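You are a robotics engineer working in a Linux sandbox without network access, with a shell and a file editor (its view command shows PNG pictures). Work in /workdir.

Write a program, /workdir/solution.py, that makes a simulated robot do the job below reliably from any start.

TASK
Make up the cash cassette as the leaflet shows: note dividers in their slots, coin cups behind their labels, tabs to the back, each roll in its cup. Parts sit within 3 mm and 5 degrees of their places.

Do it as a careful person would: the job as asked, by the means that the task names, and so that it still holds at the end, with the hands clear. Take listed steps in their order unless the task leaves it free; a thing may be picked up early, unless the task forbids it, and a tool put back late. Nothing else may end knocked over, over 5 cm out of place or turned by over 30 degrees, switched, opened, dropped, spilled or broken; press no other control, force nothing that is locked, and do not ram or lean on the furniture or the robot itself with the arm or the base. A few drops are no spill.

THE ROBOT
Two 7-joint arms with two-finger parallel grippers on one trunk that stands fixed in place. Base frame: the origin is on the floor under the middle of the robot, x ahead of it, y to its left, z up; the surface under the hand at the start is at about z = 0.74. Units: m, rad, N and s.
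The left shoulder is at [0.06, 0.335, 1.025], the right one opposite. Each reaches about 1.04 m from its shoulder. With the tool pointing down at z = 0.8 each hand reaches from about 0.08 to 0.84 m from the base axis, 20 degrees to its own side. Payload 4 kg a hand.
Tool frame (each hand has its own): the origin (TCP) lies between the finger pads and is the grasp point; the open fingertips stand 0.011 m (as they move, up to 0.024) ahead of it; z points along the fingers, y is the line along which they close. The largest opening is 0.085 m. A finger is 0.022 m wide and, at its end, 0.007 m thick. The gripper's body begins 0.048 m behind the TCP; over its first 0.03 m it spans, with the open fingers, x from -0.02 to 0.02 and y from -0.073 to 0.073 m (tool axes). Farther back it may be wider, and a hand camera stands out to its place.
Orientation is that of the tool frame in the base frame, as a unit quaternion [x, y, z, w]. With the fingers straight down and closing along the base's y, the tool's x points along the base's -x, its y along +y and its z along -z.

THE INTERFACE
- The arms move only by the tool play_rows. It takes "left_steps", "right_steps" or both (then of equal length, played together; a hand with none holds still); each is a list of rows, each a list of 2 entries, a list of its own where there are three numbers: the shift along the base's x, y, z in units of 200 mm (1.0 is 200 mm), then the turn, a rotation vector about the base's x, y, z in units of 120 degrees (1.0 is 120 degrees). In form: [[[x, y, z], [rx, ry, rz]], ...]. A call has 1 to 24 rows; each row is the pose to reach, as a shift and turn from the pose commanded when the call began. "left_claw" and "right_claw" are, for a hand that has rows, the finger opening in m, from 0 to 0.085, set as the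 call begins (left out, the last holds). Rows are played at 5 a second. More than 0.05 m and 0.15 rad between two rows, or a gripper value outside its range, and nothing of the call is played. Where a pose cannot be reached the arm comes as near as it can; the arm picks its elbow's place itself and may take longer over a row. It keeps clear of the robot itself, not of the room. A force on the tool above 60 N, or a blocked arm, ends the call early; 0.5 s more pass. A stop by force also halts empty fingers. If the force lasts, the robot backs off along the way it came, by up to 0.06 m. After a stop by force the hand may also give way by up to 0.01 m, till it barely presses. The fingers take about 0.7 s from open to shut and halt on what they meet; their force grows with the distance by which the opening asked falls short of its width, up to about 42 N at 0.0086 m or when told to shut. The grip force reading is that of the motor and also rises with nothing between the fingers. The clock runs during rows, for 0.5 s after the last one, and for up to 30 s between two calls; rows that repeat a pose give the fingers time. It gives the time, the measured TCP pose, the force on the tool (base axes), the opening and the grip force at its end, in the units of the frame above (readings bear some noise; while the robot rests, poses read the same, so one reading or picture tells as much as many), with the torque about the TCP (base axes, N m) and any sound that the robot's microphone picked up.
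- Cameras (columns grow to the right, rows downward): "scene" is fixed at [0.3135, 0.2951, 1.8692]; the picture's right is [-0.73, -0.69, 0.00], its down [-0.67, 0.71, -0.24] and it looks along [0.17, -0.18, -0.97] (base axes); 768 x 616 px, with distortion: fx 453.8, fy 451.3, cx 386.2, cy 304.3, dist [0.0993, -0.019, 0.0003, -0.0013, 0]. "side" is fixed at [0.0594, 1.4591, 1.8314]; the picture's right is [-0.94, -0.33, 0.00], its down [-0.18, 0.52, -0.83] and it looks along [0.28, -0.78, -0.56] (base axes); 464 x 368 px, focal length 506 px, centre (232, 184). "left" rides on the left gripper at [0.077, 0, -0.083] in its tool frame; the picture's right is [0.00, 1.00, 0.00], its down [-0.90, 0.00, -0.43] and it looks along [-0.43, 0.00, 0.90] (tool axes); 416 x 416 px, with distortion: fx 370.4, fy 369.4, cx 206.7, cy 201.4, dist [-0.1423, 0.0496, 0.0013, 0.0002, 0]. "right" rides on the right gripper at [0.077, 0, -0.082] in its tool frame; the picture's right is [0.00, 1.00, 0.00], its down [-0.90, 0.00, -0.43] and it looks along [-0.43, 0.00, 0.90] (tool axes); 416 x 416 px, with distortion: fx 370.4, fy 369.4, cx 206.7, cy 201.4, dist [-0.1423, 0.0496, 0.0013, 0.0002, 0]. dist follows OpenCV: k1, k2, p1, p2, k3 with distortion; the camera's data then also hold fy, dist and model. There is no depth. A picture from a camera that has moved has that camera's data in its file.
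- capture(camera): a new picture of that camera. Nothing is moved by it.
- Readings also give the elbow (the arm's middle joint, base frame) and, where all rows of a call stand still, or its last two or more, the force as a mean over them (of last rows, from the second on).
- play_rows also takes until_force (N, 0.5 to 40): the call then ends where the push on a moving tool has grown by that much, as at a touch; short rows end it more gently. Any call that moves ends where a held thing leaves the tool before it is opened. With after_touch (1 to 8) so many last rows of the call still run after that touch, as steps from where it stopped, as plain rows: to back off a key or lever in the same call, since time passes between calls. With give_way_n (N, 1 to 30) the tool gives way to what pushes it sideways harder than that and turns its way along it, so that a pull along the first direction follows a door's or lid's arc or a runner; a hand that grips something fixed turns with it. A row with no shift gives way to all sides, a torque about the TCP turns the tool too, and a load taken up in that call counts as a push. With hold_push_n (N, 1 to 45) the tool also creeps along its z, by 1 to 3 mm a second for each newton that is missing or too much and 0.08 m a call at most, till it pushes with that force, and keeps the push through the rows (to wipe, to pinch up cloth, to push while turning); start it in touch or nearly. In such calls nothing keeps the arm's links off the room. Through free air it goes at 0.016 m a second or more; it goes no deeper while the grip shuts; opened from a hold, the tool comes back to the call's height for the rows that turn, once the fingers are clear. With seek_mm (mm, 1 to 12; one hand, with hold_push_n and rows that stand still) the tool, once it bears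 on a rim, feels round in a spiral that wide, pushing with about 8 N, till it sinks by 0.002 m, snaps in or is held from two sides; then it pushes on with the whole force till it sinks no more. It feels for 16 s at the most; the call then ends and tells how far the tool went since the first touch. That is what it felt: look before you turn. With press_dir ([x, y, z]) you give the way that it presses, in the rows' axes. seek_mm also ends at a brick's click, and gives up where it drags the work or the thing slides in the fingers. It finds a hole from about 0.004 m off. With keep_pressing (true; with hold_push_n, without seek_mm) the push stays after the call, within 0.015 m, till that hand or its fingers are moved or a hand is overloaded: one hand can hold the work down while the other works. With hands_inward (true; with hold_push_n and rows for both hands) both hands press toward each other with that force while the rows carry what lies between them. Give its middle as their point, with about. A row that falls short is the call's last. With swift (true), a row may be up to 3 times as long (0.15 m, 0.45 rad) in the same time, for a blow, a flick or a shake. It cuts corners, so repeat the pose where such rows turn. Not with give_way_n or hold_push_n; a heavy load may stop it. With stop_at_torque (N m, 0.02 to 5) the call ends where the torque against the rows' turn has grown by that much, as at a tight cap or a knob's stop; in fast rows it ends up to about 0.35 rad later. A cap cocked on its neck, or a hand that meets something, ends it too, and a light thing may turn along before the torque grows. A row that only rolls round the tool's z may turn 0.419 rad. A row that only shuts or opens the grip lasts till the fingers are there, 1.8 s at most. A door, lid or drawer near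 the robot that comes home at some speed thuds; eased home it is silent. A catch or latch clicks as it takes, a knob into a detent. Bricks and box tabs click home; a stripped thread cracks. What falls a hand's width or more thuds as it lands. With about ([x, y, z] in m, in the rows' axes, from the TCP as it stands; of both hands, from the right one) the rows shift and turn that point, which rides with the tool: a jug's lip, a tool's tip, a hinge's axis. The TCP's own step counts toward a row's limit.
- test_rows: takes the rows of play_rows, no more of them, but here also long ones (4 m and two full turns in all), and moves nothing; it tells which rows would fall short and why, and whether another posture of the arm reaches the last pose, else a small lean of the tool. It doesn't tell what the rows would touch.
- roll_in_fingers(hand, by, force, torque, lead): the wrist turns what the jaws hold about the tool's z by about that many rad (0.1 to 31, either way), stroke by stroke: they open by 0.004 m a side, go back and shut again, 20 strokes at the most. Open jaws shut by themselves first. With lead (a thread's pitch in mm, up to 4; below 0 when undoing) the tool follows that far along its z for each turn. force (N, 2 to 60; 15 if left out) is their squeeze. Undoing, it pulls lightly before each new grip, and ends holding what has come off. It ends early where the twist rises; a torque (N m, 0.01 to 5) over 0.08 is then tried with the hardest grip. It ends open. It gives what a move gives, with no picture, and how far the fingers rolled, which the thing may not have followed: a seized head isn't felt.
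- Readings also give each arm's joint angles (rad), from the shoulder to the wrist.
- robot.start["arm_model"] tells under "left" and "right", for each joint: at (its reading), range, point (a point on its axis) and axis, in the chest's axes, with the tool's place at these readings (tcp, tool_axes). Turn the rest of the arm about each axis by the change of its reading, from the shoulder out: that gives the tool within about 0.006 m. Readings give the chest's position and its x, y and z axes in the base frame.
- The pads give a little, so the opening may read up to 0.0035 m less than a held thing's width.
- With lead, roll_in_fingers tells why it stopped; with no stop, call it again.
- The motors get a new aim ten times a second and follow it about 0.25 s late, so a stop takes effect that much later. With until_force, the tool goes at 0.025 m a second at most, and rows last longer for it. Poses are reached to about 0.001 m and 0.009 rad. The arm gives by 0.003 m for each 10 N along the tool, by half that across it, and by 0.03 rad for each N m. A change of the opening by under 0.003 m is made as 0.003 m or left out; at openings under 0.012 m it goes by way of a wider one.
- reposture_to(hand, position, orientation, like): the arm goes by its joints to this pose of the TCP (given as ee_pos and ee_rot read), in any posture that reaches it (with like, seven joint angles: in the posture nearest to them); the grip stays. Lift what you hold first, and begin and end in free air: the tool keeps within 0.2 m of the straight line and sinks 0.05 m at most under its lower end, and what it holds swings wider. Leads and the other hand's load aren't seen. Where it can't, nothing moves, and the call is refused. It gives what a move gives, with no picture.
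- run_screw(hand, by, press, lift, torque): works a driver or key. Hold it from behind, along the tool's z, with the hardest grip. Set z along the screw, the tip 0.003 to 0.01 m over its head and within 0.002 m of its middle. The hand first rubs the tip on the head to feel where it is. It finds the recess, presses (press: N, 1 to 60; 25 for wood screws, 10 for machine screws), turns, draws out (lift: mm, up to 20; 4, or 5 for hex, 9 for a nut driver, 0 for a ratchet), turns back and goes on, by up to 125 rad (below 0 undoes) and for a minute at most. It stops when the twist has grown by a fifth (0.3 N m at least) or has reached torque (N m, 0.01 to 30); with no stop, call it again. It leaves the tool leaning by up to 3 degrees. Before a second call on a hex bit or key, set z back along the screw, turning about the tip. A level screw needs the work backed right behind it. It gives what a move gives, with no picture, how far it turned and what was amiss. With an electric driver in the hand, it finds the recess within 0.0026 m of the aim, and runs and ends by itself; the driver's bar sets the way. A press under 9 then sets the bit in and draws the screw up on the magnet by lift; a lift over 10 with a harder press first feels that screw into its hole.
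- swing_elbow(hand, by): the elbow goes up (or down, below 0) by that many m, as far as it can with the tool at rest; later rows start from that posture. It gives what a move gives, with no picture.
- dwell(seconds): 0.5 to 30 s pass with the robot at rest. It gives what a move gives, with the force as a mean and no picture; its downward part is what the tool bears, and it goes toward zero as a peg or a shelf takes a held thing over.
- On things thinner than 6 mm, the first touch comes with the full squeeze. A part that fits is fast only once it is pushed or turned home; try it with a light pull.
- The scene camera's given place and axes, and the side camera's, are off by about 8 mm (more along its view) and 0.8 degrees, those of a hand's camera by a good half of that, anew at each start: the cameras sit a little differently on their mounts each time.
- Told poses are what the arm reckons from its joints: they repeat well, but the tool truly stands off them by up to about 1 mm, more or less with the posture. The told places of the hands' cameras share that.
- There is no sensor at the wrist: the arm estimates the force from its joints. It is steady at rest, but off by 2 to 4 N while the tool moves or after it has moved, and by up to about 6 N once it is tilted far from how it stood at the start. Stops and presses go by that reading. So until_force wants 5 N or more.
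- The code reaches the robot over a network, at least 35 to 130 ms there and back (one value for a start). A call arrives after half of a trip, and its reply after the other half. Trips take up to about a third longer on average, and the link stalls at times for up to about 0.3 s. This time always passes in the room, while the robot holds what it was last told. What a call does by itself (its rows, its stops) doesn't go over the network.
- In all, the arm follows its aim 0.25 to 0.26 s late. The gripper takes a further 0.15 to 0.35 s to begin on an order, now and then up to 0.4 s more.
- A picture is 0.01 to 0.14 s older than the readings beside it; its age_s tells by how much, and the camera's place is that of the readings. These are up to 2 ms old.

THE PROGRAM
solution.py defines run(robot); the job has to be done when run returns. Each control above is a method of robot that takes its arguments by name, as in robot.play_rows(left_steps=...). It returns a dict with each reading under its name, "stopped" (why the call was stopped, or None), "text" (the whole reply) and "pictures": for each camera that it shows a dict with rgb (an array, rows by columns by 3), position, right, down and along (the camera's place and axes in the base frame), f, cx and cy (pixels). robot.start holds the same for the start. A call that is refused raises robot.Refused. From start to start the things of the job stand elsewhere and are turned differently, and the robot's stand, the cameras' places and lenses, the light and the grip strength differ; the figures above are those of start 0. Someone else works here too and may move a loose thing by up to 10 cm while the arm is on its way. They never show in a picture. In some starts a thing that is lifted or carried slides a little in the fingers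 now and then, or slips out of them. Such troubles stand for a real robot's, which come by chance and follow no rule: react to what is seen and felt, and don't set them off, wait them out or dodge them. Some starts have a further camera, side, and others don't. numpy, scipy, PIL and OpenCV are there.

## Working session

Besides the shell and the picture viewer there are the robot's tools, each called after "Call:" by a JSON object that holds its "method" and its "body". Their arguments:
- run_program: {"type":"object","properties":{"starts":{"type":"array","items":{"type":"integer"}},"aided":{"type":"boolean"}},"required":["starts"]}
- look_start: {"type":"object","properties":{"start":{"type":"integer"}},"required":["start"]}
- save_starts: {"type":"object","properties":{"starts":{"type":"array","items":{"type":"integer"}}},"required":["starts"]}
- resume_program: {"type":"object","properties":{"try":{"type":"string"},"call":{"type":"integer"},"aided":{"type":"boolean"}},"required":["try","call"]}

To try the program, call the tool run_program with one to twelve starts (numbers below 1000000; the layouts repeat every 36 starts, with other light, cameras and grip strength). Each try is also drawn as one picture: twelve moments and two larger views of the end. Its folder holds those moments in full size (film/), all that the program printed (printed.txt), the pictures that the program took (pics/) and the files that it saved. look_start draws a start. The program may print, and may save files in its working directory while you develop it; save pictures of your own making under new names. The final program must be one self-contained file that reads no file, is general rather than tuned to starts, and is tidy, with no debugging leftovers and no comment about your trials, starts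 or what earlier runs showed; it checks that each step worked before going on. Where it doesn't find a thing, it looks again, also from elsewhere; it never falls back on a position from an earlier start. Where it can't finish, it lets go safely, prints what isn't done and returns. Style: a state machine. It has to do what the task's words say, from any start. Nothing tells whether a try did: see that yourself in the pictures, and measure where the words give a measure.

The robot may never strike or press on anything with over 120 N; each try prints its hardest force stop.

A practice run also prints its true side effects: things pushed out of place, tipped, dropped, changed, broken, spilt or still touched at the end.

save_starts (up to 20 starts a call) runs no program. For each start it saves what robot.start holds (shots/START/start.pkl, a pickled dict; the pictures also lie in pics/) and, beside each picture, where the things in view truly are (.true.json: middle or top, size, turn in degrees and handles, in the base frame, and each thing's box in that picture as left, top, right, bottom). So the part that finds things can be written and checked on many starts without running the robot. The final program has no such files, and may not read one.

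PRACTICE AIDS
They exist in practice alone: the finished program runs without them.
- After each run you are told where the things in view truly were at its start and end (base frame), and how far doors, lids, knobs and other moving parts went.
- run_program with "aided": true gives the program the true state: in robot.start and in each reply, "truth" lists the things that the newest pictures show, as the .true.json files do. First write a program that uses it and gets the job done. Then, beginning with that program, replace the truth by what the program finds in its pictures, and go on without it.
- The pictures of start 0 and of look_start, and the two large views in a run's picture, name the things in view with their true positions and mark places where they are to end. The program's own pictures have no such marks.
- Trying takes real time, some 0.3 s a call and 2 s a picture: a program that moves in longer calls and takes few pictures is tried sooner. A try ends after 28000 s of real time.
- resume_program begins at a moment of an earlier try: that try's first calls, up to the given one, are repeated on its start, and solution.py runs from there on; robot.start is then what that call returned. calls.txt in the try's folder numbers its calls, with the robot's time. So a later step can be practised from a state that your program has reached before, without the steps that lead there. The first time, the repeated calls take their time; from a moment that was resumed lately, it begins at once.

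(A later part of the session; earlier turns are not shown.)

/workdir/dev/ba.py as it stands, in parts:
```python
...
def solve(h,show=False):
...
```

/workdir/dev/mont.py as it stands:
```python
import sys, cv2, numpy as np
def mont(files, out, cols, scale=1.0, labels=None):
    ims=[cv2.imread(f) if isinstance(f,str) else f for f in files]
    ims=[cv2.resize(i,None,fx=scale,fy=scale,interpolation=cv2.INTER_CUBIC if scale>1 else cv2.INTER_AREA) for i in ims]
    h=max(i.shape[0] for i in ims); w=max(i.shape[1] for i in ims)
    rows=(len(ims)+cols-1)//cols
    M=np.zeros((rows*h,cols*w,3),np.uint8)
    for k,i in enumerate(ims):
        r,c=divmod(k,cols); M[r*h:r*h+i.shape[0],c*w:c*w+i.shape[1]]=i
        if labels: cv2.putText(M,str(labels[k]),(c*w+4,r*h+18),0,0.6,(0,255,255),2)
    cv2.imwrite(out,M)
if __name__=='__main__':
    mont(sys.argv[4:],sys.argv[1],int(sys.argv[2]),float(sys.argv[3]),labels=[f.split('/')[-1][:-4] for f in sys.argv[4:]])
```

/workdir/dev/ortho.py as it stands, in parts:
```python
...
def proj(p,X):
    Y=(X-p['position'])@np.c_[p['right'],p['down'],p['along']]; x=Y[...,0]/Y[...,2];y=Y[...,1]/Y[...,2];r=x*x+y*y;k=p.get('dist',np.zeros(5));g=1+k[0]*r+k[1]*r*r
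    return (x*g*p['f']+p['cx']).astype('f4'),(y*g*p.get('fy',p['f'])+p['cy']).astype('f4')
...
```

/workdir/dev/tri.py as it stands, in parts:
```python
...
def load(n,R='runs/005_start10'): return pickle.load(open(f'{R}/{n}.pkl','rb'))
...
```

```bash
cd /workdir; mkdir -p src; cat > src/10_geometry.py <<'E'
import itertools
from dataclasses import dataclass, field

import cv2
import numpy as np
from scipy.optimize import least_squares
from scipy.spatial.transform import Rotation

MM = 0.001
DEG = np.pi / 180
TABLE = 0.74
UP = np.array([0.0, 0.0, 1.0])


# ---------------------------------------------------------------- poses (4 x 4 matrices)

def frame(position=(0, 0, 0), axes=np.eye(3)):
    pose = np.eye(4)
    pose[:3, :3], pose[:3, 3] = axes, position
    return pose


def shift(x=0.0, y=0.0, z=0.0):
    return frame((x, y, z))


def turn(x=0.0, y=0.0, z=0.0):
    return frame(axes=Rotation.from_rotvec((x, y, z)).as_matrix())


def twist(six):
    """The pose made of a shift and a rotation vector."""
    return shift(*six[:3]) @ turn(*six[3:])


def untwist(pose):
    return np.r_[pose[:3, 3], Rotation.from_matrix(pose[:3, :3]).as_rotvec()]


def inverse(pose):
    return np.linalg.inv(pose)


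def carry(pose, points):
    return np.asarray(points) @ pose[:3, :3].T + pose[:3, 3]


def heading(pose):
    return np.arctan2(pose[1, 0], pose[0, 0])


def wrap(angle, period=2 * np.pi):
    return (angle + period / 2) % period - period / 2


def unit(vectors):
    return vectors / np.maximum(np.linalg.norm(vectors, axis=-1, keepdims=True), 1e-12)


def apart(a, b):
    """Distance and angle between two poses."""
    six = untwist(inverse(a) @ b)
    return np.linalg.norm(six[:3]), np.linalg.norm(six[3:])


def box(x0, x1, y0, y1, z0, z1):
    """A box, given in mm, as its low and its high corner in m."""
    return np.sort(np.array([[x0, y0, z0], [x1, y1, z1]]) * MM, axis=0)


def corners(solid):
    return np.array(list(itertools.product(*solid.T)))


def inside(points, boxes, margin=0.0):
    points = np.asarray(points)[:, None]
    return ((points > boxes[:, 0] - margin) & (points < boxes[:, 1] + margin)).all(2).any(1)


def hidden(points, eye, boxes, margin=0.0):
    """Which of the points have one of the boxes between them and the eye."""
    way = eye - points
    way = np.where(np.abs(way) < 1e-9, 1e-9, way)[:, None]
    low = (boxes[:, 0] - margin - points[:, None]) / way
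    high = (boxes[:, 1] + margin - points[:, None]) / way
    enter = np.maximum(np.minimum(low, high).max(2), 0)
    leave = np.minimum(np.maximum(low, high).min(2), 1)
    return (enter < leave).any(1)
E
cat > src/20_shapes.py <<'E'


# ---------------------------------------------------------------- the shapes of the things

@dataclass
class Edges:
    """Points on edges, the way each edge runs and, where known, the way to its brighter side."""
    points: np.ndarray
    along: np.ndarray
    brighter: np.ndarray

    def __getitem__(self, keep):
        return Edges(self.points[keep], self.along[keep], self.brighter[keep])


def dotted(start, end, spacing, trim=1.5 * MM):
    length = np.linalg.norm(end - start)
    if length <= 2 * trim:
        return np.zeros((0, 3))
    count = int(np.ceil((length - 2 * trim) / spacing))
    at = trim + (np.arange(count) + 0.5) / count * (length - 2 * trim)
    return start + np.outer(at / length, end - start)


class Solid:
    """A thing made of boxes, with bright rectangles printed on its top faces."""

    def __init__(self, boxes, prints=(), spacing=4 * MM, trim=1.5 * MM):
        self.boxes = np.array(boxes)
        self.bounds = np.array([self.boxes[:, 0].min(0), self.boxes[:, 1].max(0)])
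        rows = []
        for solid in self.boxes:
            for start, end, first, second in self._box_edges(solid):
                for point in dotted(start, end, spacing, trim):
                    beside = [point + (first - second) * 2e-4, point + (second - first) * 2e-4]
                    if not inside(beside, self.boxes).any():
                        rows.append((point, unit(end - start), first, second, np.zeros(3)))
        for patch in prints:
            for start, end, first, second in self._box_edges(patch):
                if second[2] > 0:
                    rows += [(point, unit(end - start), UP, UP, -first)
                             for point in dotted(start, end, 3.5 * MM)]
        self.points, self.along, self.first, self.second, self.ink = np.swapaxes(rows, 0, 1)

    @staticmethod
    def _box_edges(solid):
        for (a, b), i, j in itertools.product(((0, 1), (0, 2), (1, 2)), (0, 1), (0, 1)):
            ends = solid.copy()
            ends[:, a], ends[:, b] = solid[i, a], solid[j, b]
            yield ends[0], ends[1], np.eye(3)[a] * (2 * i - 1), np.eye(3)[b] * (2 * j - 1)

    def edges(self, eye, up):
        """The edges that show from the eye; of two faces, the one turned upward is the brighter."""
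        sight = unit(eye - self.points)
        first, second = (self.first * sight).sum(1), (self.second * sight).sum(1)
        crease = (np.minimum(first, second) > 0.02) & ~self.ink.any(1)
        lit = (self.first - self.second) @ up
        toward = (self.first - self.second) * np.sign(lit)[:, None]
        shows = (np.maximum(first, second) > 0) & ~(crease & (np.abs(lit) < 0.3))
        shows &= ~hidden(self.points + (self.first + self.second) * 1e-4, eye, self.boxes)
        return Edges(self.points, self.along, np.where(crease[:, None], toward, self.ink))[shows]


class Cylinder:
    """A roll, lying along its own x."""

    def __init__(self, diameter, length):
        self.radius, self.length = diameter * MM / 2, length * MM
        self.bounds = np.outer([-1, 1], [self.length / 2, self.radius, self.radius])
        self.boxes = self.bounds[None]

    def edges(self, eye, up):
        """Its outline from the eye: two flanks and, at each end, half of the rim."""
        axis = np.array([1.0, 0.0, 0.0])
        end = axis * self.length / 2
        facing = np.arctan2(eye[2], eye[1])
        half = np.arccos(min(self.radius / np.hypot(eye[1], eye[2]), 1))
        points, along = [], []
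        for side in (-1, 1):
            flank = self.radius * self._spokes([facing + side * half])[0]
            points.append(dotted(flank - end, flank + end, 3 * MM))
            along.append(np.tile(axis, (len(points[-1]), 1)))
            middle = facing + np.pi * (side * eye[0] > self.length / 2)
            spokes = self._spokes(middle + np.arcsin(np.linspace(-0.8, 0.8, 11)))
            points.append(side * end + spokes * (self.radius - 0.6 * MM))
            along.append(np.cross(axis, spokes))
        points = np.vstack(points)
        return Edges(points, np.vstack(along), np.zeros_like(points))


# The cassette's x runs from its middle to its back, its y to its left; z = 0 is the table.
BAY_PITCH, SLOT_PITCH = 43.5, 87.5
BAY_SIDES = (3.5 - np.arange(8)) * BAY_PITCH
SLOT_SIDES = np.array([1, 0, -1]) * SLOT_PITCH
LABELS = [box(-146.5, -130.5, y - 19.5, y + 19.5, 23, 23) for y in BAY_SIDES]
COMB = [(-174.5, -91.5), (-83.5, -4), (4, 83.5), (91.5, 174.5)]
CASSETTE = Solid(
    [box(-148, -128.5, -177.5, 177.5, 0, 23), box(-128.5, 145, -174.5, 174.5, 0, 3),
     box(-128.5, 148, -177.5, -174.5, 0, 34), box(-128.5, 148, 174.5, 177.5, 0, 34),
     box(-14.5, -11.5, -174.5, 174.5, 3, 34), box(145, 148, -174.5, 174.5, 0, 34)]
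    + [box(x0, x1, y0, y1, 3, 34) for x0, x1 in ((-11.5, -6), (139.5, 145)) for y0, y1 in COMB],
    prints=LABELS, spacing=5 * MM)

# A cup's x points to its tab.
CUP = Solid([box(-55, 55, -20, -17, 0, 28), box(-55, 55, 17, 20, 0, 28), box(-55, -52, -17, 17, 0, 28),
             box(52, 55, -17, 17, 0, 54), box(-52, 52, -17, 17, 0, 3)], spacing=3 * MM)
DIVIDER = Solid([box(-77.5, 77.5, -1.4, 1.4, -24, 24)], spacing=3 * MM, trim=4 * MM)
RACK = Solid([box(-50, 50, y0, y1, 0, 20) for y0, y1 in ((-48, -34), (-30, -2), (2, 30), (34, 48))])
ROLLS = [Cylinder(*size) for size in ((16.7, 84), (19.2, 84), (21.7, 84), (20.2, 77.7),
                                      (22.7, 86.1), (24.7, 95.7), (23.7, 58.8), (26.2, 55.5))]
E
cat > src/30_vision.py <<'E'


# ---------------------------------------------------------------- pictures and model fitting

def tip_reach(opening):
    """How far the fingertips stand ahead of the TCP: the fingers swing on links."""
    link = 0.0571
    return 0.024 - link + np.sqrt(link ** 2 - (opening / 2 - 0.0063) ** 2)


def finger_boxes(opening):
    tip, half = tip_reach(opening) / MM, opening / 2 / MM
    return np.array([solid for s in (-1, 1) for solid in (
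        box(-11, 11, s * half, s * (half + 7.5), tip - 38, tip),
        box(-14, 14, s * half, s * (half + 22), tip - 70, tip - 36))])


class Mount:
    """How a camera truly sits, as a correction to its told pose."""

    def __init__(self):
        self.error = np.eye(4)


class View:
    def __init__(self, picture, mount, tool=None, opening=None):
        self.told = frame(picture["position"], Rotation.from_matrix(
            np.c_[picture["right"], picture["down"], picture["along"]]).as_matrix())
        self.mount, self.tool, self.opening = mount, tool, opening
        self.focal = np.array([picture["f"], picture.get("fy", picture["f"])])
        self.centre = np.array([picture["cx"], picture["cy"]])
        self.lens = np.asarray(picture.get("dist", np.zeros(5)))
        self.rgb = cv2.GaussianBlur(np.asarray(picture["rgb"], np.float32) / 255, (0, 0), 0.7)
        self.size = np.array(self.rgb.shape[1::-1])

    @property
    def pose(self):
        return self.told @ self.mount.error

    def project(self, points):
        local = carry(inverse(self.pose), points)
        depth = np.maximum(local[..., 2], 1e-3)
        x, y = local[..., 0] / depth, local[..., 1] / depth
        k1, k2, p1, p2, k3 = self.lens
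        r = np.minimum(x * x + y * y, 2.0)
        gain = 1 + r * (k1 + r * (k2 + r * k3))
        bent = np.stack([x * gain + 2 * p1 * x * y + p2 * (r + 2 * x * x),
                         y * gain + 2 * p2 * x * y + p1 * (r + 2 * y * y)], -1)
        return bent * self.focal + self.centre

    def colours(self, pixels):
        grid = np.clip(pixels, -10, 3000).astype(np.float32).reshape(len(pixels), -1, 2)
        found = cv2.remap(self.rgb, grid, None, cv2.INTER_LINEAR, borderMode=cv2.BORDER_REPLICATE)
        return found.reshape(*pixels.shape[:-1], 3)

    def shows(self, points, others=()):
        """Which points lie in the picture, behind neither a finger nor one of the others."""
        pixels = self.project(points)
        seen = ((pixels > 4) & (pixels < self.size - 5)).all(1)
        covers = [(shape.boxes, pose, 0.8 * MM) for shape, pose in others]
        if self.tool is not None:
            covers.append((finger_boxes(self.opening), self.tool, 2 * MM))
        for boxes, pose, margin in covers:
            back = inverse(pose)
            seen[seen] = ~hidden(carry(back, points[seen]), carry(back, self.pose[:3, 3]), boxes, margin)
        return seen


class Trace:
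    """A shape's edges laid into a view, and how strong an edge the picture has beside each."""
    STEP = 0.5

    def __init__(self, view, shape, pose, reach, others=()):
        edges = shape.edges(carry(inverse(pose), view.pose[:3, 3]), pose[2, :3])
        whole = max(len(edges.points), 1)
        edges = edges[view.shows(carry(pose, edges.points), others)]
        spots = carry(pose, edges.points)
        pixels = view.project(spots)
        moves = np.stack([(view.project(spots + axis * 1e-5) - pixels) / 1e-5 for axis in pose[:3, :3].T], 2)
        run = np.einsum("nij,nj->ni", moves, edges.along)
        keep = np.linalg.norm(run, axis=1) > 0.12 * np.linalg.norm(moves, axis=(1, 2))
        edges, moves, run, self.pixels = edges[keep], moves[keep], unit(run[keep]), pixels[keep]
        self.view, self.edges, self.share = view, edges, len(self.pixels) / whole
        self.normals = run[:, ::-1] * [1, -1]
        across = np.einsum("ni,nij->nj", self.normals, moves)
        self.slopes = np.c_[across, np.cross(edges.points, across)]
        self.offsets = np.arange(-np.ceil(reach), np.ceil(reach) + 0.1, self.STEP)
        self.strength = np.zeros((0, len(self.offsets)))
        if len(self.pixels):
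            self.strength = self._strength(run, np.sign((across * edges.brighter).sum(1)))

    def _strength(self, run, sign):
        steps = np.r_[self.offsets[0] - self.STEP, self.offsets, self.offsets[-1] + self.STEP]
        line = self.pixels[:, None] + steps[:, None] * self.normals[:, None]
        colours = sum(self.view.colours(line + k * run[:, None]) for k in (-1.5, 0, 1.5)) / 3
        change = colours[:, 2:] - colours[:, :-2]
        return np.sqrt((change ** 2).mean(2)) * (change.sum(2) * sign[:, None] >= 0)

    def votes(self, twists, blur):
        """How well the edges would sit after each of these small changes of the pose."""
        if not len(self.pixels):
            return np.zeros(len(twists))
        level = (self.strength ** 2 / (self.strength ** 2 + 0.025 ** 2)).astype(np.float32)
        level = cv2.GaussianBlur(level, (0, 1), blur / self.STEP)
        index = np.rint((self.slopes @ twists.T - self.offsets[0]) / self.STEP).astype(np.intp)
        return np.take_along_axis(level, np.clip(index, 0, level.shape[1] - 1), 1).sum(0)

    def matches(self):
        """For each point the offset in pixels to the nearest clear edge, and a weight."""
        before, here, after = self.strength[:, :-2], self.strength[:, 1:-1], self.strength[:, 2:]
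        near = np.exp(-(self.offsets[1:-1] / self.offsets[-1]) ** 2 * 1.5)
        merit = np.where((here > before) & (here >= after) & (here > 0.009), np.sqrt(here) * near, 0)
        best = (np.arange(len(merit)), merit.argmax(1))
        a, b, c = before[best], here[best], after[best]
        fine = np.clip(0.5 * (c - a) / np.maximum(2 * b - a - c, 1e-9), -1, 1)
        return self.offsets[best[1] + 1] + fine * self.STEP, (merit[best] > 0) * b / (b + 0.02)


@dataclass
class Fit:
    pose: np.ndarray
    quality: float
    share: float


FLAT = np.array([10 * MM, 10 * MM, 0, 0, 0, 10 * DEG])
FREE = np.array([10 * MM, 10 * MM, 10 * MM, 10 * DEG, 10 * DEG, 10 * DEG])


def search(views, shape, pose, span, others=(), budget=6000):
    """The best pose on a grid that spans so much, along and about the shape's own axes."""
    probes = [Trace(view, shape, pose, 1, others) for view in views]
    slopes = np.abs(np.vstack([probe.slopes for probe in probes]))
    if len(slopes) < 8:
        return pose
    sweep = np.percentile(slopes, 90, axis=0) * span
    pitch = 1.0
    while np.prod(2 * np.ceil(sweep / pitch) + 1) > budget:
        pitch *= 1.1
    axes = [np.linspace(-s, s, 2 * int(np.ceil(w / pitch)) + 1) for s, w in zip(span, sweep)]
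    twists = np.stack(np.meshgrid(*axes), -1).reshape(-1, 6)
    reach = min((slopes @ span).max() + 3, 120)
    votes = sum(Trace(view, shape, pose, reach, others).votes(twists, 0.45 * pitch) for view in views)
    return pose @ twist(twists[votes.argmax()])


def refine(views, shape, pose, slack, others=(), reaches=(4, 3, 2, 2)):
    """Draw the shape's edges onto those in the pictures; slack tells how freely the pose may move."""
    start = pose
    for reach in reaches:
        traces = [Trace(view, shape, pose, reach, others) for view in views]
        slopes = np.vstack([trace.slopes for trace in traces]) * slack
        if len(slopes) < 8:
            return Fit(pose, 0.0, 0.0)
        gaps, weights = np.hstack([trace.matches() for trace in traces])
        gone = untwist(inverse(start) @ pose) / np.maximum(slack, 1e-9) * (slack > 0)
        step = np.zeros(6)
        for width in (reach, reach / 2, reach / 4, reach / 4):
            trust = weights / (1 + ((gaps - slopes @ step) / width) ** 2)
            step = np.linalg.solve(slopes.T @ (slopes * trust[:, None]) + 4 * np.eye(6),
                                   slopes.T @ (gaps * trust) - 4 * gone)
        pose = pose @ twist(step * slack)
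    agree = (weights > 0) & (np.abs(gaps - slopes @ step) < 1.0)
    return Fit(pose, agree.mean(), max(trace.share for trace in traces))


def locate(views, shape, pose, span, others=(), slack=None):
    for scale in (1, 0.3):
        pose = search(views, shape, pose, span * scale, others)
    return refine(views, shape, pose, span if slack is None else slack, others)


def calibrate(views, poses):
    """Solve for the camera's mount and the cassette's pose from views of it from several sides."""
    mount, first = views[0].mount, poses[0]
    values = np.r_[untwist(mount.error), first[:2, 3], heading(first)]

    def place(values):
        return shift(*values[6:8], TABLE) @ turn(z=values[8])

    def misses(values):
        mount.error = twist(values[:6])
        rows = [values[:6] / [0.004, 0.004, 0.006, 0.008, 0.008, 0.008]]
        for trace, (gaps, weights) in found:
            pixels = trace.view.project(carry(place(values), trace.edges.points))
            rows.append((((pixels - trace.pixels) * trace.normals).sum(1) - gaps) * weights)
        return np.concatenate(rows)

    traces = [Trace(view, CASSETTE, pose, 2) for view, pose in zip(views, poses)]
    found = [(trace, trace.matches()) for trace in traces]
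    values = least_squares(misses, values, loss="soft_l1", x_scale=0.01).x
    return place(values), np.sqrt(np.mean(misses(values) ** 2))
E
cat > dev/lib.py <<'E'
import glob,pickle,sys,os,time
sys.path.insert(0,'/workdir/dev')
from mont import mont
for _f in sorted(glob.glob('/workdir/src/[0-9]*.py')): exec(compile(open(_f).read(),_f,'exec'))
np.set_printoptions(suppress=True,precision=2,linewidth=200)
def loadv(run,name,mount,opening=0.085):
    p=pickle.load(open(f'/workdir/runs/{run}/{name}.pkl','rb')); v=View(p,mount)
    v.tool=v.told@inverse(frame((0.0765,0,-0.0825),Rotation.from_matrix(np.c_[[0,1,0],[-0.9025,0,-0.431],[-0.431,0,0.9025]]).as_matrix())); v.opening=opening; v.raw=p['rgb']; return v
def draw(v,items,sc=2,others=()):
    im=cv2.resize((getattr(v,'raw',v.rgb*255))[...,::-1].astype(np.uint8),None,fx=sc,fy=sc,interpolation=cv2.INTER_CUBIC)
    for sh,po in items:
        t=Trace(v,sh,po,2,others); g,w=t.matches()
        for p,gg,ww in zip(t.pixels,g,w):
            cv2.circle(im,tuple(np.rint(((p+.5)*sc-.5)*4).astype(int)),4,(0,200,0) if ww>0 and abs(gg)<1 else (255,0,255),-1,cv2.LINE_AA,2)
    return im
E
cat > dev/cal.py <<'E'
from lib import *
out={};ims=[]
for s in [10,22,19,31,7,35,9,23]:
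    run=f'006_start{s}'; c=pickle.load(open(f'/workdir/runs/{run}/c.pkl','rb'))
    for h in('left','right'):
        t=time.time();m=Mount(); V=[loadv(run,f'{h}_c{k}',m) for k in range(6)]
        p=locate(V[:1],CASSETTE,shift(c[0],c[1],TABLE),np.array([.05,.05,0,0,0,3*DEG])).pose
        F=[locate([v],CASSETTE,p,np.array([.025,.025,.008,0,0,1.5*DEG]),slack=FREE) for v in V]
        P,e=calibrate(V,[f.pose for f in F])
        F2=[refine([v],CASSETTE,P,FREE) for v in V]; P,e=calibrate(V,[f.pose for f in F2])
        F3=[refine([v],CASSETTE,P,FLAT) for v in V]
        print(s,h,np.array([f.quality for f in F]),'rms%.2f'%e,P[:2,3]*1000,'%.2f'%(heading(P)/DEG),untwist(m.error)/[MM,MM,MM,DEG,DEG,DEG],np.array([apart(f.pose,P)[0]*1000 for f in F3]),'%.1fs'%(time.time()-t))
        out[s,h]=(m.error,P)
        if s==22 and h=='left': mont([draw(v,[(CASSETTE,P)],1.5) for v in V],'/workdir/view/a.png',3)
pickle.dump(out,open('/workdir/dev/cal.pkl','wb'))
E
cd dev; python3 cal.py
```

```text
10 left [0.78 0.81 0.69 0.87 0.82 0.88] rms0.66 [578.39  49.7 ] -0.14 [-2.34  2.55  2.74 -0.29 -0.74  0.11] [0.47 0.1  0.52 0.18 0.12 1.34] 0.7s
10 right [0.76 0.79 0.73 0.78 0.78 0.87] rms0.68 [577.82  48.25] -0.00 [-0.95 -0.46  6.55 -0.13  0.03  0.44] [0.41 0.34 0.92 0.54 1.99 0.53] 0.7s
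22 left [0.69 0.79 0.77 0.73 0.8  0.88] rms0.63 [679.02  50.91] 0.15 [ 2.5   1.55  0.13  0.5  -0.29 -0.31] [0.68 0.22 0.67 0.59 0.09 0.68] 0.6s
22 right [0.71 0.79 0.79 0.77 0.77 0.87] rms0.65 [679.19  48.79] -0.09 [ 2.69 -1.43  6.21  0.27  0.04  0.32] [0.1  0.08 0.54 0.08 1.11 0.66] 0.6s
19 left [0.78 0.75 0.72 0.72 0.73 0.86] rms0.51 [578.81 -98.56] 0.17 [-0.57 -1.69 -8.28 -0.08 -0.12 -0.62] [0.5  0.17 0.32 0.12 0.18 0.24] 0.7s
19 right [0.   0.74 0.71 0.75 0.82 0.69] rms0.61 [ 579.41 -100.35] 0.11 [ 0.71 -0.85  7.76 -0.1   0.1  -0.18] [2.3  0.67 0.03 0.5  0.48 0.48] 0.6s
31 left [0.76 0.8  0.76 0.75 0.81 0.85] rms0.64 [628.66 -48.29] -0.01 [ 2.86  5.91 -4.31 -0.05  0.02  0.18] [0.4  0.25 0.7  0.58 0.13 1.11] 0.7s
31 right [0.74 0.8  0.68 0.75 0.52 0.87] rms0.63 [628.31 -50.31] 0.04 [ 1.93 -0.12  7.48 -0.54  0.36 -0.18] [0.55 0.34 0.48 0.56 0.82 0.95] 0.7s
7 left [0.76 0.76 0.69 0.78 0.81 0.89] rms0.69 [578.99   1.13] 0.18 [-3.07  0.86 -1.94  0.13 -0.17 -0.19] [0.58 0.48 0.9  0.67 1.59 0.97] 0.7s
7 right [0.78 0.76 0.71 0.79 0.79 0.86] rms0.61 [578.75  -0.52] -0.05 [-3.31 -2.85 10.98  0.03  0.55  0.58] [0.42 0.16 0.8  0.76 0.85 0.83] 0.7s
35 left [0.73 0.78 0.75 0.8  0.81 0.87] rms0.75 [678.88 -50.48] 0.11 [-3.53 -5.87  1.66 -0.18 -0.14 -0.4 ] [0.43 0.94 0.57 0.93 1.33 0.35] 0.7s
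35 right [0.7  0.77 0.76 0.74 0.81 0.9 ] rms0.64 [677.83 -51.02] 0.11 [-2.54 -0.41  4.42 -0.23  0.37  0.36] [0.1  0.26 0.57 0.45 1.35 1.35] 0.6s
9 left [0.6  0.8  0.76 0.77 0.79 0.66] rms0.71 [678.46 101.27] 0.05 [  4.03  -0.54 -13.28   0.2   -0.06   0.15] [0.46 0.4  0.59 0.62 2.1  0.73] 0.7s
9 right [0.8  0.82 0.74 0.82 0.77 0.87] rms0.68 [678.71  98.54] 0.01 [-0.96 -2.47  2.44  0.12 -0.28  0.5 ] [0.8  0.21 0.84 0.15 1.25 0.78] 0.6s
23 left [0.68 0.5  0.71 0.78 0.79 0.84] rms0.67 [679.91   0.67] 0.04 [ 5.09 -1.96 12.84  0.18 -0.22  0.2 ] [0.99 0.16 0.7  0.07 1.61 0.7 ] 0.7s
23 right [0.75 0.84 0.73 0.79 0.82 0.87] rms0.70 [678.85  -0.8 ] 0.14 [-0.03 -1.03  7.28 -0.06  0.2  -0.19] [0.22 0.24 0.55 0.77 0.23 1.24] 0.6s
```

View /workdir/view/a.png

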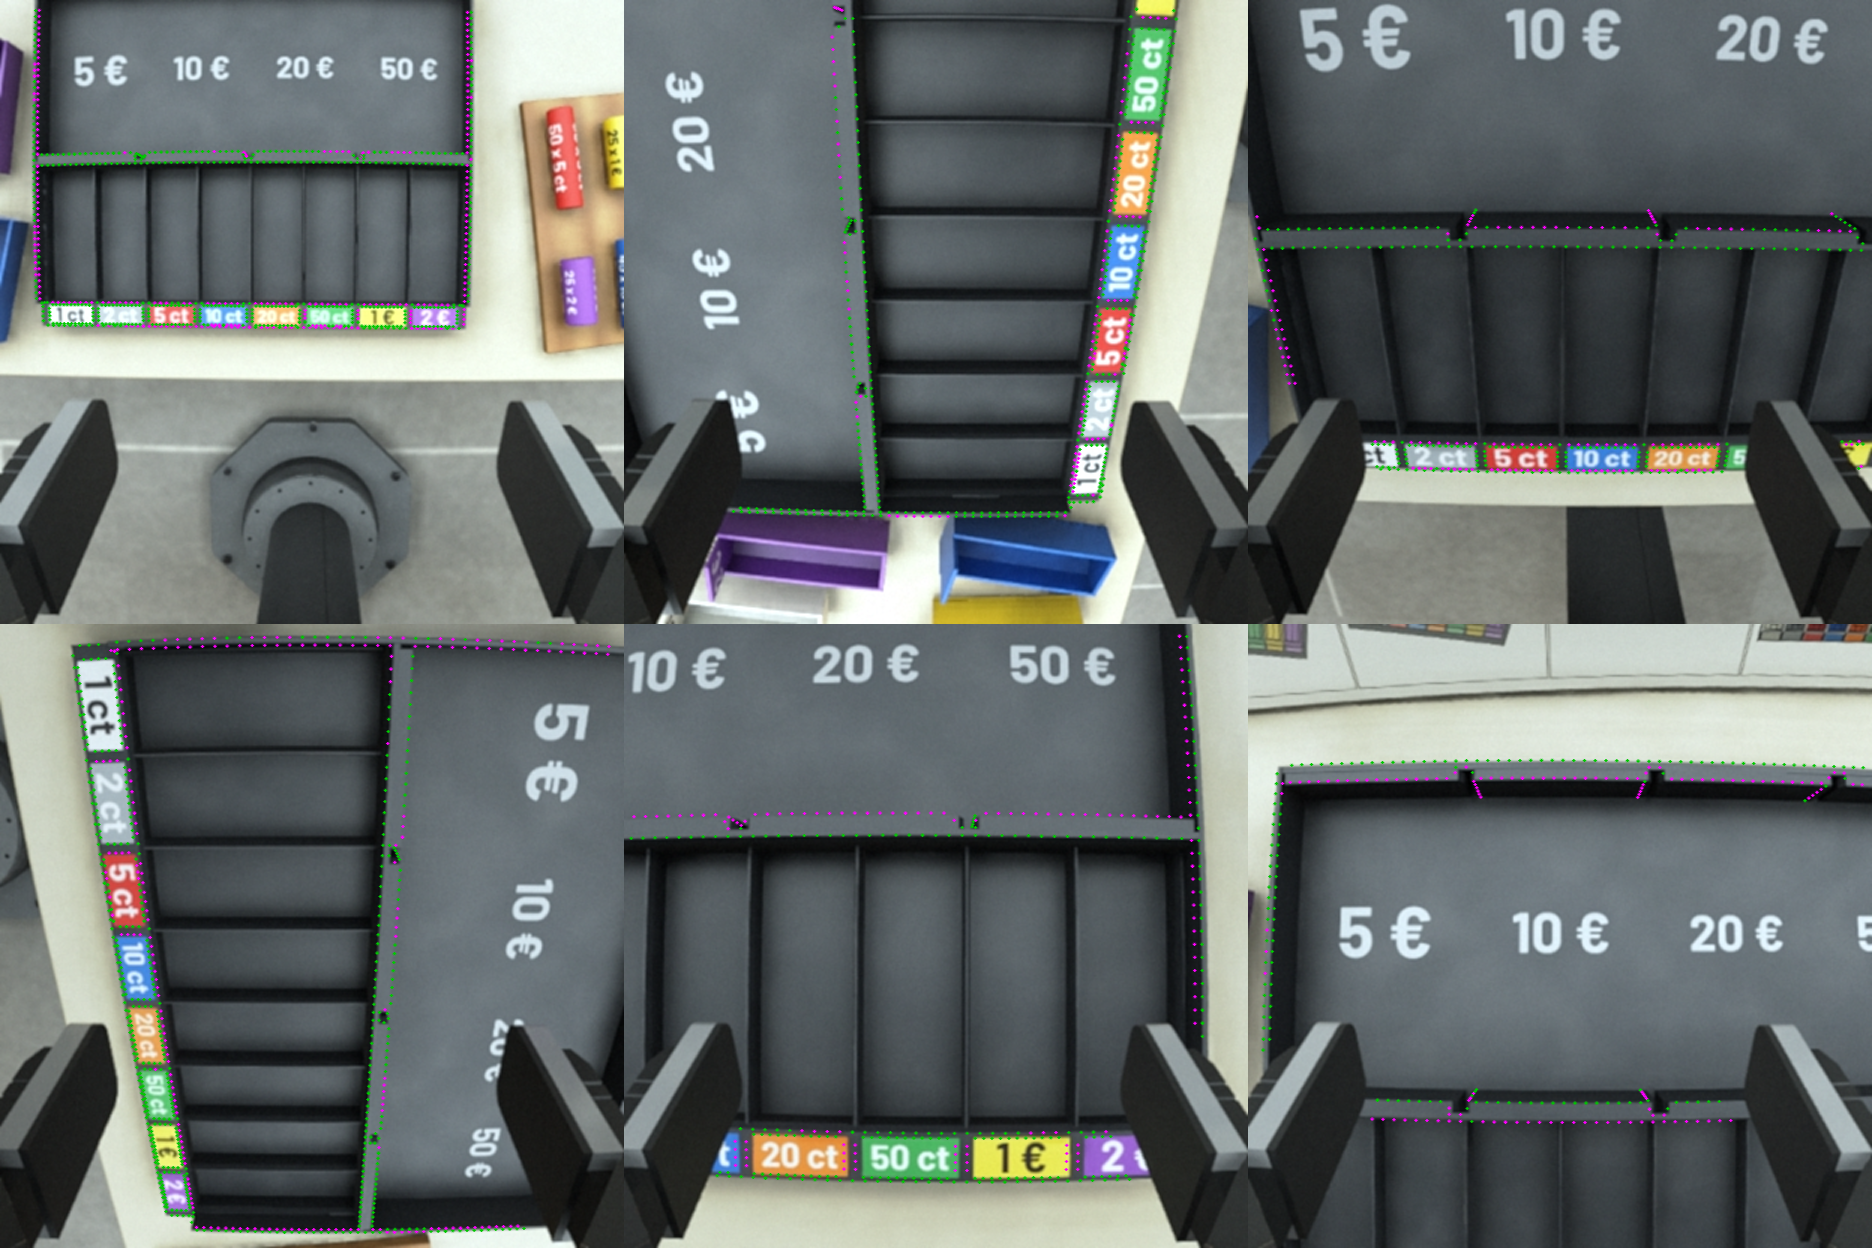

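```bash
cd /workdir/dev; cat > geo.py <<'E'
from lib import *
import scipy.sparse as sp, scipy.sparse.linalg as sl
G=dict(bp=43.5,sp=87.5,lx0=-146.5,lx1=-130.5,lw=19.5,lz=23,ledz=23,x0=-148,x1=-128.5,sx=-128.5,W=177.5,Wl=177.5,Wi=174.5,H=34,m0=-14.5,m1=-11.5,m2=-6,b0=139.5,b1=145,b2=148,sw=4)
G={k:v+0.0137 for k,v in G.items()}
def build(g):
    globals().update(g)
    L=[box(lx0,lx1,y-lw,y+lw,ledz,ledz) for y in (3.5-np.arange(8))*bp]
    C=[(-Wi,-g['sp']-sw),(-g['sp']+sw,-sw),(sw,g['sp']-sw),(g['sp']+sw,Wi)]
    S=Solid([box(x0,x1,-W,W,0,ledz),box(x1,b1,-Wi,Wi,0,3),box(x1,b2,-W,-Wi,0,H),box(x1,b2,Wi,W,0,H),box(m0,m1,-Wi,Wi,3,H),box(b1,b2,-Wi,Wi,0,H)]+[box(a,b,c,d,3,H) for a,b in((m1,m2),(b0,b1)) for c,d in C],prints=L,spacing=5*MM)
    return S
for k in('lz','sx','Wl'): G.pop(k)
import scipy.sparse as sps
cal=pickle.load(open('cal.pkl','rb')); runs=[]
for (s,h),(e,P) in cal.items():
    m=Mount(); m.error=e; V=[loadv(f'006_start{s}',f'{h}_c{k}',m) for k in range(6)]
    V=[v for v in V if refine([v],CASSETTE,P,FREE).quality>0.5]
    for v in V: v.told0=v.told; v.d=np.zeros(6); v.f0=v.focal.copy()
    runs.append(dict(m=m,V=V,P=P,f=0.,n=(s,h)))
keys=[k for k in G if k!='b2']
for it in range(7):
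    S=build(G); D=np.stack([(build({**G,k:G[k]+1e-5}).points-S.points)/1e-5 for k in keys],2); idx={tuple(p):i for i,p in enumerate(S.points)}
    n=len(keys); N=n+sum(10+6*len(r['V']) for r in runs); A=np.zeros((N,N)); b=np.zeros(N); o=n; rs=[]
    A[range(n),range(n)]+=1
    for r in runs:
        r['o']=o; o+=10; A[r['o']+9,r['o']+9]+=1/0.02**2; b[r['o']+9]-=r['f']/0.02**2
        for v in r['V']:
            v.o=o;o+=6; t=Trace(v,S,r['P'],3 if it<3 else 2); g,w=t.matches(); ii=[idx[tuple(p)] for p in t.edges.points]
            Jg=np.einsum('nj,njk->nk',t.slopes[:,:3],D[ii]); C=inverse(v.pose)@r['P']; a=t.slopes[:,:3]@C[:3,:3].T; Jc=-np.c_[a,np.cross(carry(C,t.edges.points),a)]
            J=np.c_[Jg,Jc,t.slopes[:,[0,1,5]],((t.pixels-v.centre)*t.normals).sum(1),Jc]; cols=np.r_[0:n,r['o']:r['o']+10,v.o:v.o+6]
            ww=w/(1+(g/0.6)**2); A[np.ix_(cols,cols)]+=J.T@(J*ww[:,None]); b[cols]+=J.T@(g*ww); rs+=list(g[w>0])
            pr=1/np.array([.0003]*3+[.0008]*3)**2; c=np.r_[v.o:v.o+6]; A[c,c]+=pr; b[c]-=pr*v.d
    x=np.linalg.solve(A,b)
    for k,d in zip(keys,x): G[k]+=d
    for r in runs:
        y=x[r['o']:]; r['m'].error=r['m'].error@twist(y[:6]); r['P']=r['P']@shift(y[6],y[7])@turn(z=y[8]); r['f']+=y[9]
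        for v in r['V']: v.d=v.d+x[v.o:v.o+6]; v.told=v.told0@twist(v.d); v.focal=v.f0*(1+r['f'])
    print(it,np.median(np.abs(rs)))
print({k:round(float(v),2) for k,v in G.items()})
U=np.array([MM]*3+[DEG]*3)
for r in runs: print(r['n'],r['P'][:2,3]*1000,'%.2f'%(heading(r['P'])/DEG),untwist(r['m'].error)/U,'f%.2f%%'%(r['f']*100),np.sqrt(np.mean([v.d**2 for v in r['V']],0))/U)
E
python3 geo.py
```

```text
Traceback (most recent call last):
  File "/workdir/dev/geo.py", line 21, in <module>
    S=build(G); D=np.stack([(build({**G,k:G[k]+1e-5}).points-S.points)/1e-5 for k in keys],2); idx={tuple(p):i for i,p in enumerate(S.points)}
                             ~~~~~~~~~~~~~~~~~~~~~~~~~~~~~~~^~~~~~~~~
ValueError: operands could not be broadcast together with shapes (1261,3) (1267,3) 
```

```bash
cd /workdir/dev; sed -i 's/G={k:v+0.0137 for k,v in G.items()}/G={k:v+0.0037*(i+1) for i,(k,v) in enumerate(G.items())}/' geo.py; python3 geo.py
```

```text
0 0.5203620605170727
1 0.27838003635406494
2 0.23488466441631317
3 0.2067541778087616
4 0.19923444092273712
5 0.1940915808081627
6 0.18886158615350723
{'bp': 43.87, 'sp': 87.83, 'lx0': -146.78, 'lx1': -130.65, 'lw': 19.1, 'ledz': 22.81, 'x0': -148.76, 'x1': -128.94, 'W': 179.11, 'Wi': 177.12, 'H': 34.09, 'm0': -13.8, 'm1': -11.08, 'm2': -6.14, 'b0': 139.13, 'b1': 144.35, 'b2': 148.07, 'sw': 3.71}
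(10, 'left') [578.31  49.33] -0.33 [-2.51  2.42  1.12 -0.36 -0.7   0.32] f0.11% [0.26 0.14 0.24 0.03 0.03 0.02]
(10, 'right') [577.86  49.57] 0.06 [ 0.   -1.3   4.96 -0.27 -0.16  0.37] f0.14% [0.23 0.2  0.18 0.04 0.02 0.03]
(22, 'left') [678.76  50.18] -0.11 [ 2.37  0.8  -1.24  0.35 -0.23 -0.08] f-0.18% [0.31 0.13 0.16 0.02 0.03 0.01]
(22, 'right') [678.85  49.92] -0.00 [ 3.6  -1.82  3.95  0.18 -0.13  0.21] f0.24% [0.06 0.09 0.1  0.02 0.01 0.01]
(19, 'left') [578.6  -99.74] 0.02 [ -0.67  -2.46 -10.76  -0.23  -0.11  -0.48] f0.27% [0.09 0.19 0.1  0.03 0.01 0.01]
(19, 'right') [579.25 -99.55] 0.33 [-0.58 -1.41  4.84 -0.24  0.33 -0.31] f0.49% [0.19 0.11 0.07 0.01 0.02 0.01]
(31, 'left') [628.53 -49.29] -0.09 [ 2.7   4.97 -6.29 -0.23  0.15  0.25] f0.15% [0.38 0.1  0.19 0.02 0.04 0.01]
(31, 'right') [628.3  -49.45] 0.09 [ 2.87 -0.67  5.16 -0.62  0.19 -0.21] f0.26% [0.11 0.09 0.15 0.02 0.02 0.01]
(7, 'left') [578.83   0.79] 0.06 [-3.06  0.79 -3.9   0.07 -0.17 -0.05] f0.07% [0.07 0.05 0.07 0.02 0.01 0.01]
(7, 'right') [578.76   0.36] 0.06 [-2.47 -3.5   8.83 -0.08  0.39  0.48] f0.25% [0.07 0.07 0.1  0.01 0.01 0.01]
(35, 'left') [678.66 -50.27] 0.00 [-2.52 -5.95 -0.41 -0.23 -0.35 -0.28] f0.15% [0.13 0.11 0.08 0.01 0.02 0.02]
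(35, 'right') [677.78 -49.88] 0.09 [-1.18 -0.19  3.61 -0.2   0.08  0.38] f-0.31% [0.05 0.16 0.13 0.02 0.01 0.03]
(9, 'left') [678.37 100.34] -0.06 [  3.61  -1.56 -15.29   0.     0.04   0.25] f0.04% [0.05 0.1  0.1  0.02 0.01 0.  ]
(9, 'right') [678.63  99.66] -0.01 [-1.2  -3.46  0.24 -0.09 -0.25  0.58] f0.31% [0.08 0.17 0.11 0.03 0.01 0.  ]
(23, 'left') [679.51  -0.42] -0.08 [ 4.13 -1.9  10.45  0.13 -0.04  0.34] f0.28% [0.17 0.1  0.11 0.01 0.02 0.01]
(23, 'right') [678.62   0.01] 0.18 [ 0.69 -1.34  4.95 -0.15  0.   -0.27] f0.19% [0.36 0.1  0.13 0.02 0.04 0.01]
```

```bash
cd /workdir/dev; sed -i "s/^keys=.*/G['bp']=44.0;G['sp']=88.0;G['W']=179.4;G['Wi']=177.03;G['b2']=148.71;G['b1']=145.52;keys=[k for k in G if k not in('b2','bp','sp')]/; s/0.02\*\*2/0.00002**2/g" geo.py; cat >> geo.py <<'E'
pickle.dump({r['n']:(r['m'].error,r['P']) for r in runs},open('cal2.pkl','wb'))
E
python3 geo.py | cut -c1-300 | tail -18 | head -8; cat > orth2.py <<'E'
from lib import *
cal=pickle.load(open('cal2.pkl','rb'))
m=Mount(); m.error,P=cal[10,'left']
def prof(run,n,y,z,x0,x1,w=2,ax=0,st=0.5):
    v=loadv(run,n,m); xs=np.arange(x0,x1,st); X=np.array([[[x,yy,z] if ax==0 else [yy,x,z] for yy in np.linspace(y-w,y+w,9)] for x in xs])*MM
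    c=v.colours(v.project(carry(P,X))).mean((1,2))*255; e=carry(inverse(P),v.pose[:3,3])*1000
    print(n,'eye',e.round(),' '.join(f'{x:g}:{k:.0f}' for x,k in zip(xs,c)))
prof('005_start10','cas4',88,34,136,151,1)
prof('005_start10','cas4',100,34,136,151)
prof('005_start10','cas6',88,34,-16,-2,1)
prof('005_start10','cas3',91,34,-16,-2,.5)
prof('005_start10','cas6',-8,34,82,94,1,1)
prof('005_start10','cas4',140,15,82,94,.1,1)
prof('005_start10','cas6',110,23,-132,-110,8,st=1)
prof('005_start10','cup4',150,23,-132,-115,8,st=1)
prof('005_start10','cas3',-50,22,83,93,8,1)
ims=[]
for s,ns in((22,['cup_one_cent_cup','cup_two_cent_cup','rack0','rack2']),(19,['left_s0','right_s1','f0','f40'])):
    ims+=[f'/workdir/runs/006_start{s}/{n}.png' for n in ns]
mont(ims,'/workdir/view/a.png',4,1)
E
python3 orth2.py
```

```text
6 0.21889477968215942
{'bp': 44.0, 'sp': 88.0, 'lx0': -147.04, 'lx1': -130.86, 'lw': 19.15, 'ledz': 22.45, 'x0': -149.02, 'x1': -129.25, 'W': 179.45, 'Wi': 179.4, 'H': 33.41, 'm0': -13.71, 'm1': -11.01, 'm2': -6.03, 'b0': 139.73, 'b1': 145.06, 'b2': 148.71, 'sw': 3.61}
(10, 'left') [578.49  49.24] -0.15 [-2.99  1.73  1.12 -0.45 -0.64  0.15] f-0.00% [0.21 0.16 0.31 0.04 0.03 0.02]
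(10, 'right') [578.09  49.51] -0.07 [-0.12 -1.95  5.01 -0.37 -0.14  0.51] f-0.00% [0.22 0.2  0.28 0.03 0.02 0.03]
(22, 'left') [678.74  50.3 ] -0.00 [ 2.17  0.68 -1.99  0.32 -0.26 -0.19] f-0.00% [0.22 0.16 0.49 0.03 0.03 0.02]
(22, 'right') [679.04  49.9 ] -0.11 [ 3.86 -2.11  4.32  0.16 -0.19  0.3 ] f-0.00% [0.08 0.08 0.22 0.02 0.01 0.02]
(19, 'left') [578.68 -99.73] 0.02 [ -0.42  -2.92 -10.26  -0.28  -0.17  -0.51] f-0.00% [0.06 0.18 0.18 0.02 0.01 0.02]
(19, 'right') [579.38 -99.69] 0.25 [ 0.03 -1.57  5.99 -0.24  0.21 -0.27] f0.00% [0.19 0.17 0.13 0.01 0.02 0.02]
cas4 eye [ 71.  88. 182.] 136:8 136.5:9 137:8 137.5:10 138:14 138.5:18 139:20 139.5:22 140:23 140.5:22 141:20 141.5:19 142:18 142.5:17 143:14 143.5:12 144:25 144.5:65 145:106 145.5:121 146:123 146.5:124 147:126 147.5:134 148:166 148.5:215 149:243 149.5:247 150:247 150.5:247
cas4 eye [ 71.  88. 182.] 136:14 136.5:14 137:14 137.5:15 138:15 138.5:17 139:36 139.5:81 140:112 140.5:117 141:116 141.5:117 142:117 142.5:117 143:118 143.5:117 144:108 144.5:100 145:112 145.5:121 146:121 146.5:121 147:122 147.5:129 148:161 148.5:212 149:241 149.5:246 150:245 150.5:245
cas6 eye [ 32. 105. 218.] -16:52 -15.5:52 -15:53 -14.5:57 -14:73 -13.5:97 -13:112 -12.5:116 -12:111 -11.5:89 -11:52 -10.5:30 -10:24 -9.5:21 -9:19 -8.5:19 -8:19 -7.5:19 -7:19 -6.5:19 -6:22 -5.5:27 -5:30 -4.5:32 -4:33 -3.5:35 -3:37 -2.5:41
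cas3 eye [-46.  87. 185.] -16:22 -15.5:24 -15:24 -14.5:24 -14:31 -13.5:57 -13:85 -12.5:92 -12:90 -11.5:90 -11:74 -10.5:49 -10:44 -9.5:48 -9:51 -8.5:52 -8:55 -7.5:58 -7:68 -6.5:87 -6:100 -5.5:101 -5:101 -4.5:101 -4:102 -3.5:104 -3:107 -2.5:109
cas6 eye [ 32. 105. 218.] 82:114 82.5:114 83:114 83.5:112 84:98 84.5:71 85:50 85.5:44 86:44 86.5:39 87:29 87.5:22 88:17 88.5:15 89:14 89.5:15 90:25 90.5:41 91:50 91.5:57 92:77 92.5:100 93:110 93.5:113
cas4 eye [ 71.  88. 182.] 82:14 82.5:15 83:13 83.5:12 84:13 84.5:13 85:13 85.5:15 86:15 86.5:13 87:10 87.5:8 88:4 88.5:2 89:4 89.5:5 90:4 90.5:4 91:4 91.5:7 92:10 92.5:12 93:11 93.5:10
cas6 eye [ 32. 105. 218.] -132:208 -131:156 -130:97 -129:76 -128:70 -127:67 -126:65 -125:61 -124:43 -123:30 -122:26 -121:26 -120:25 -119:24 -118:23 -117:22 -116:28 -115:48 -114:57 -113:59 -112:60 -111:60
cup4 eye [-85.  77. 174.] -132:253 -131:162 -130:84 -129:66 -128:50 -127:47 -126:37 -125:27 -124:26 -123:50 -122:61 -121:64 -120:66 -119:67 -118:69 -117:70 -116:71
cas3 eye [-46.  87. 185.] 83:76 83.5:75 84:73 84.5:71 85:70 85.5:69 86:67 86.5:65 87:60 87.5:48 88:48 88.5:80 89:95 89.5:70 90:50 90.5:55 91:61 91.5:62 92:63 92.5:64
```

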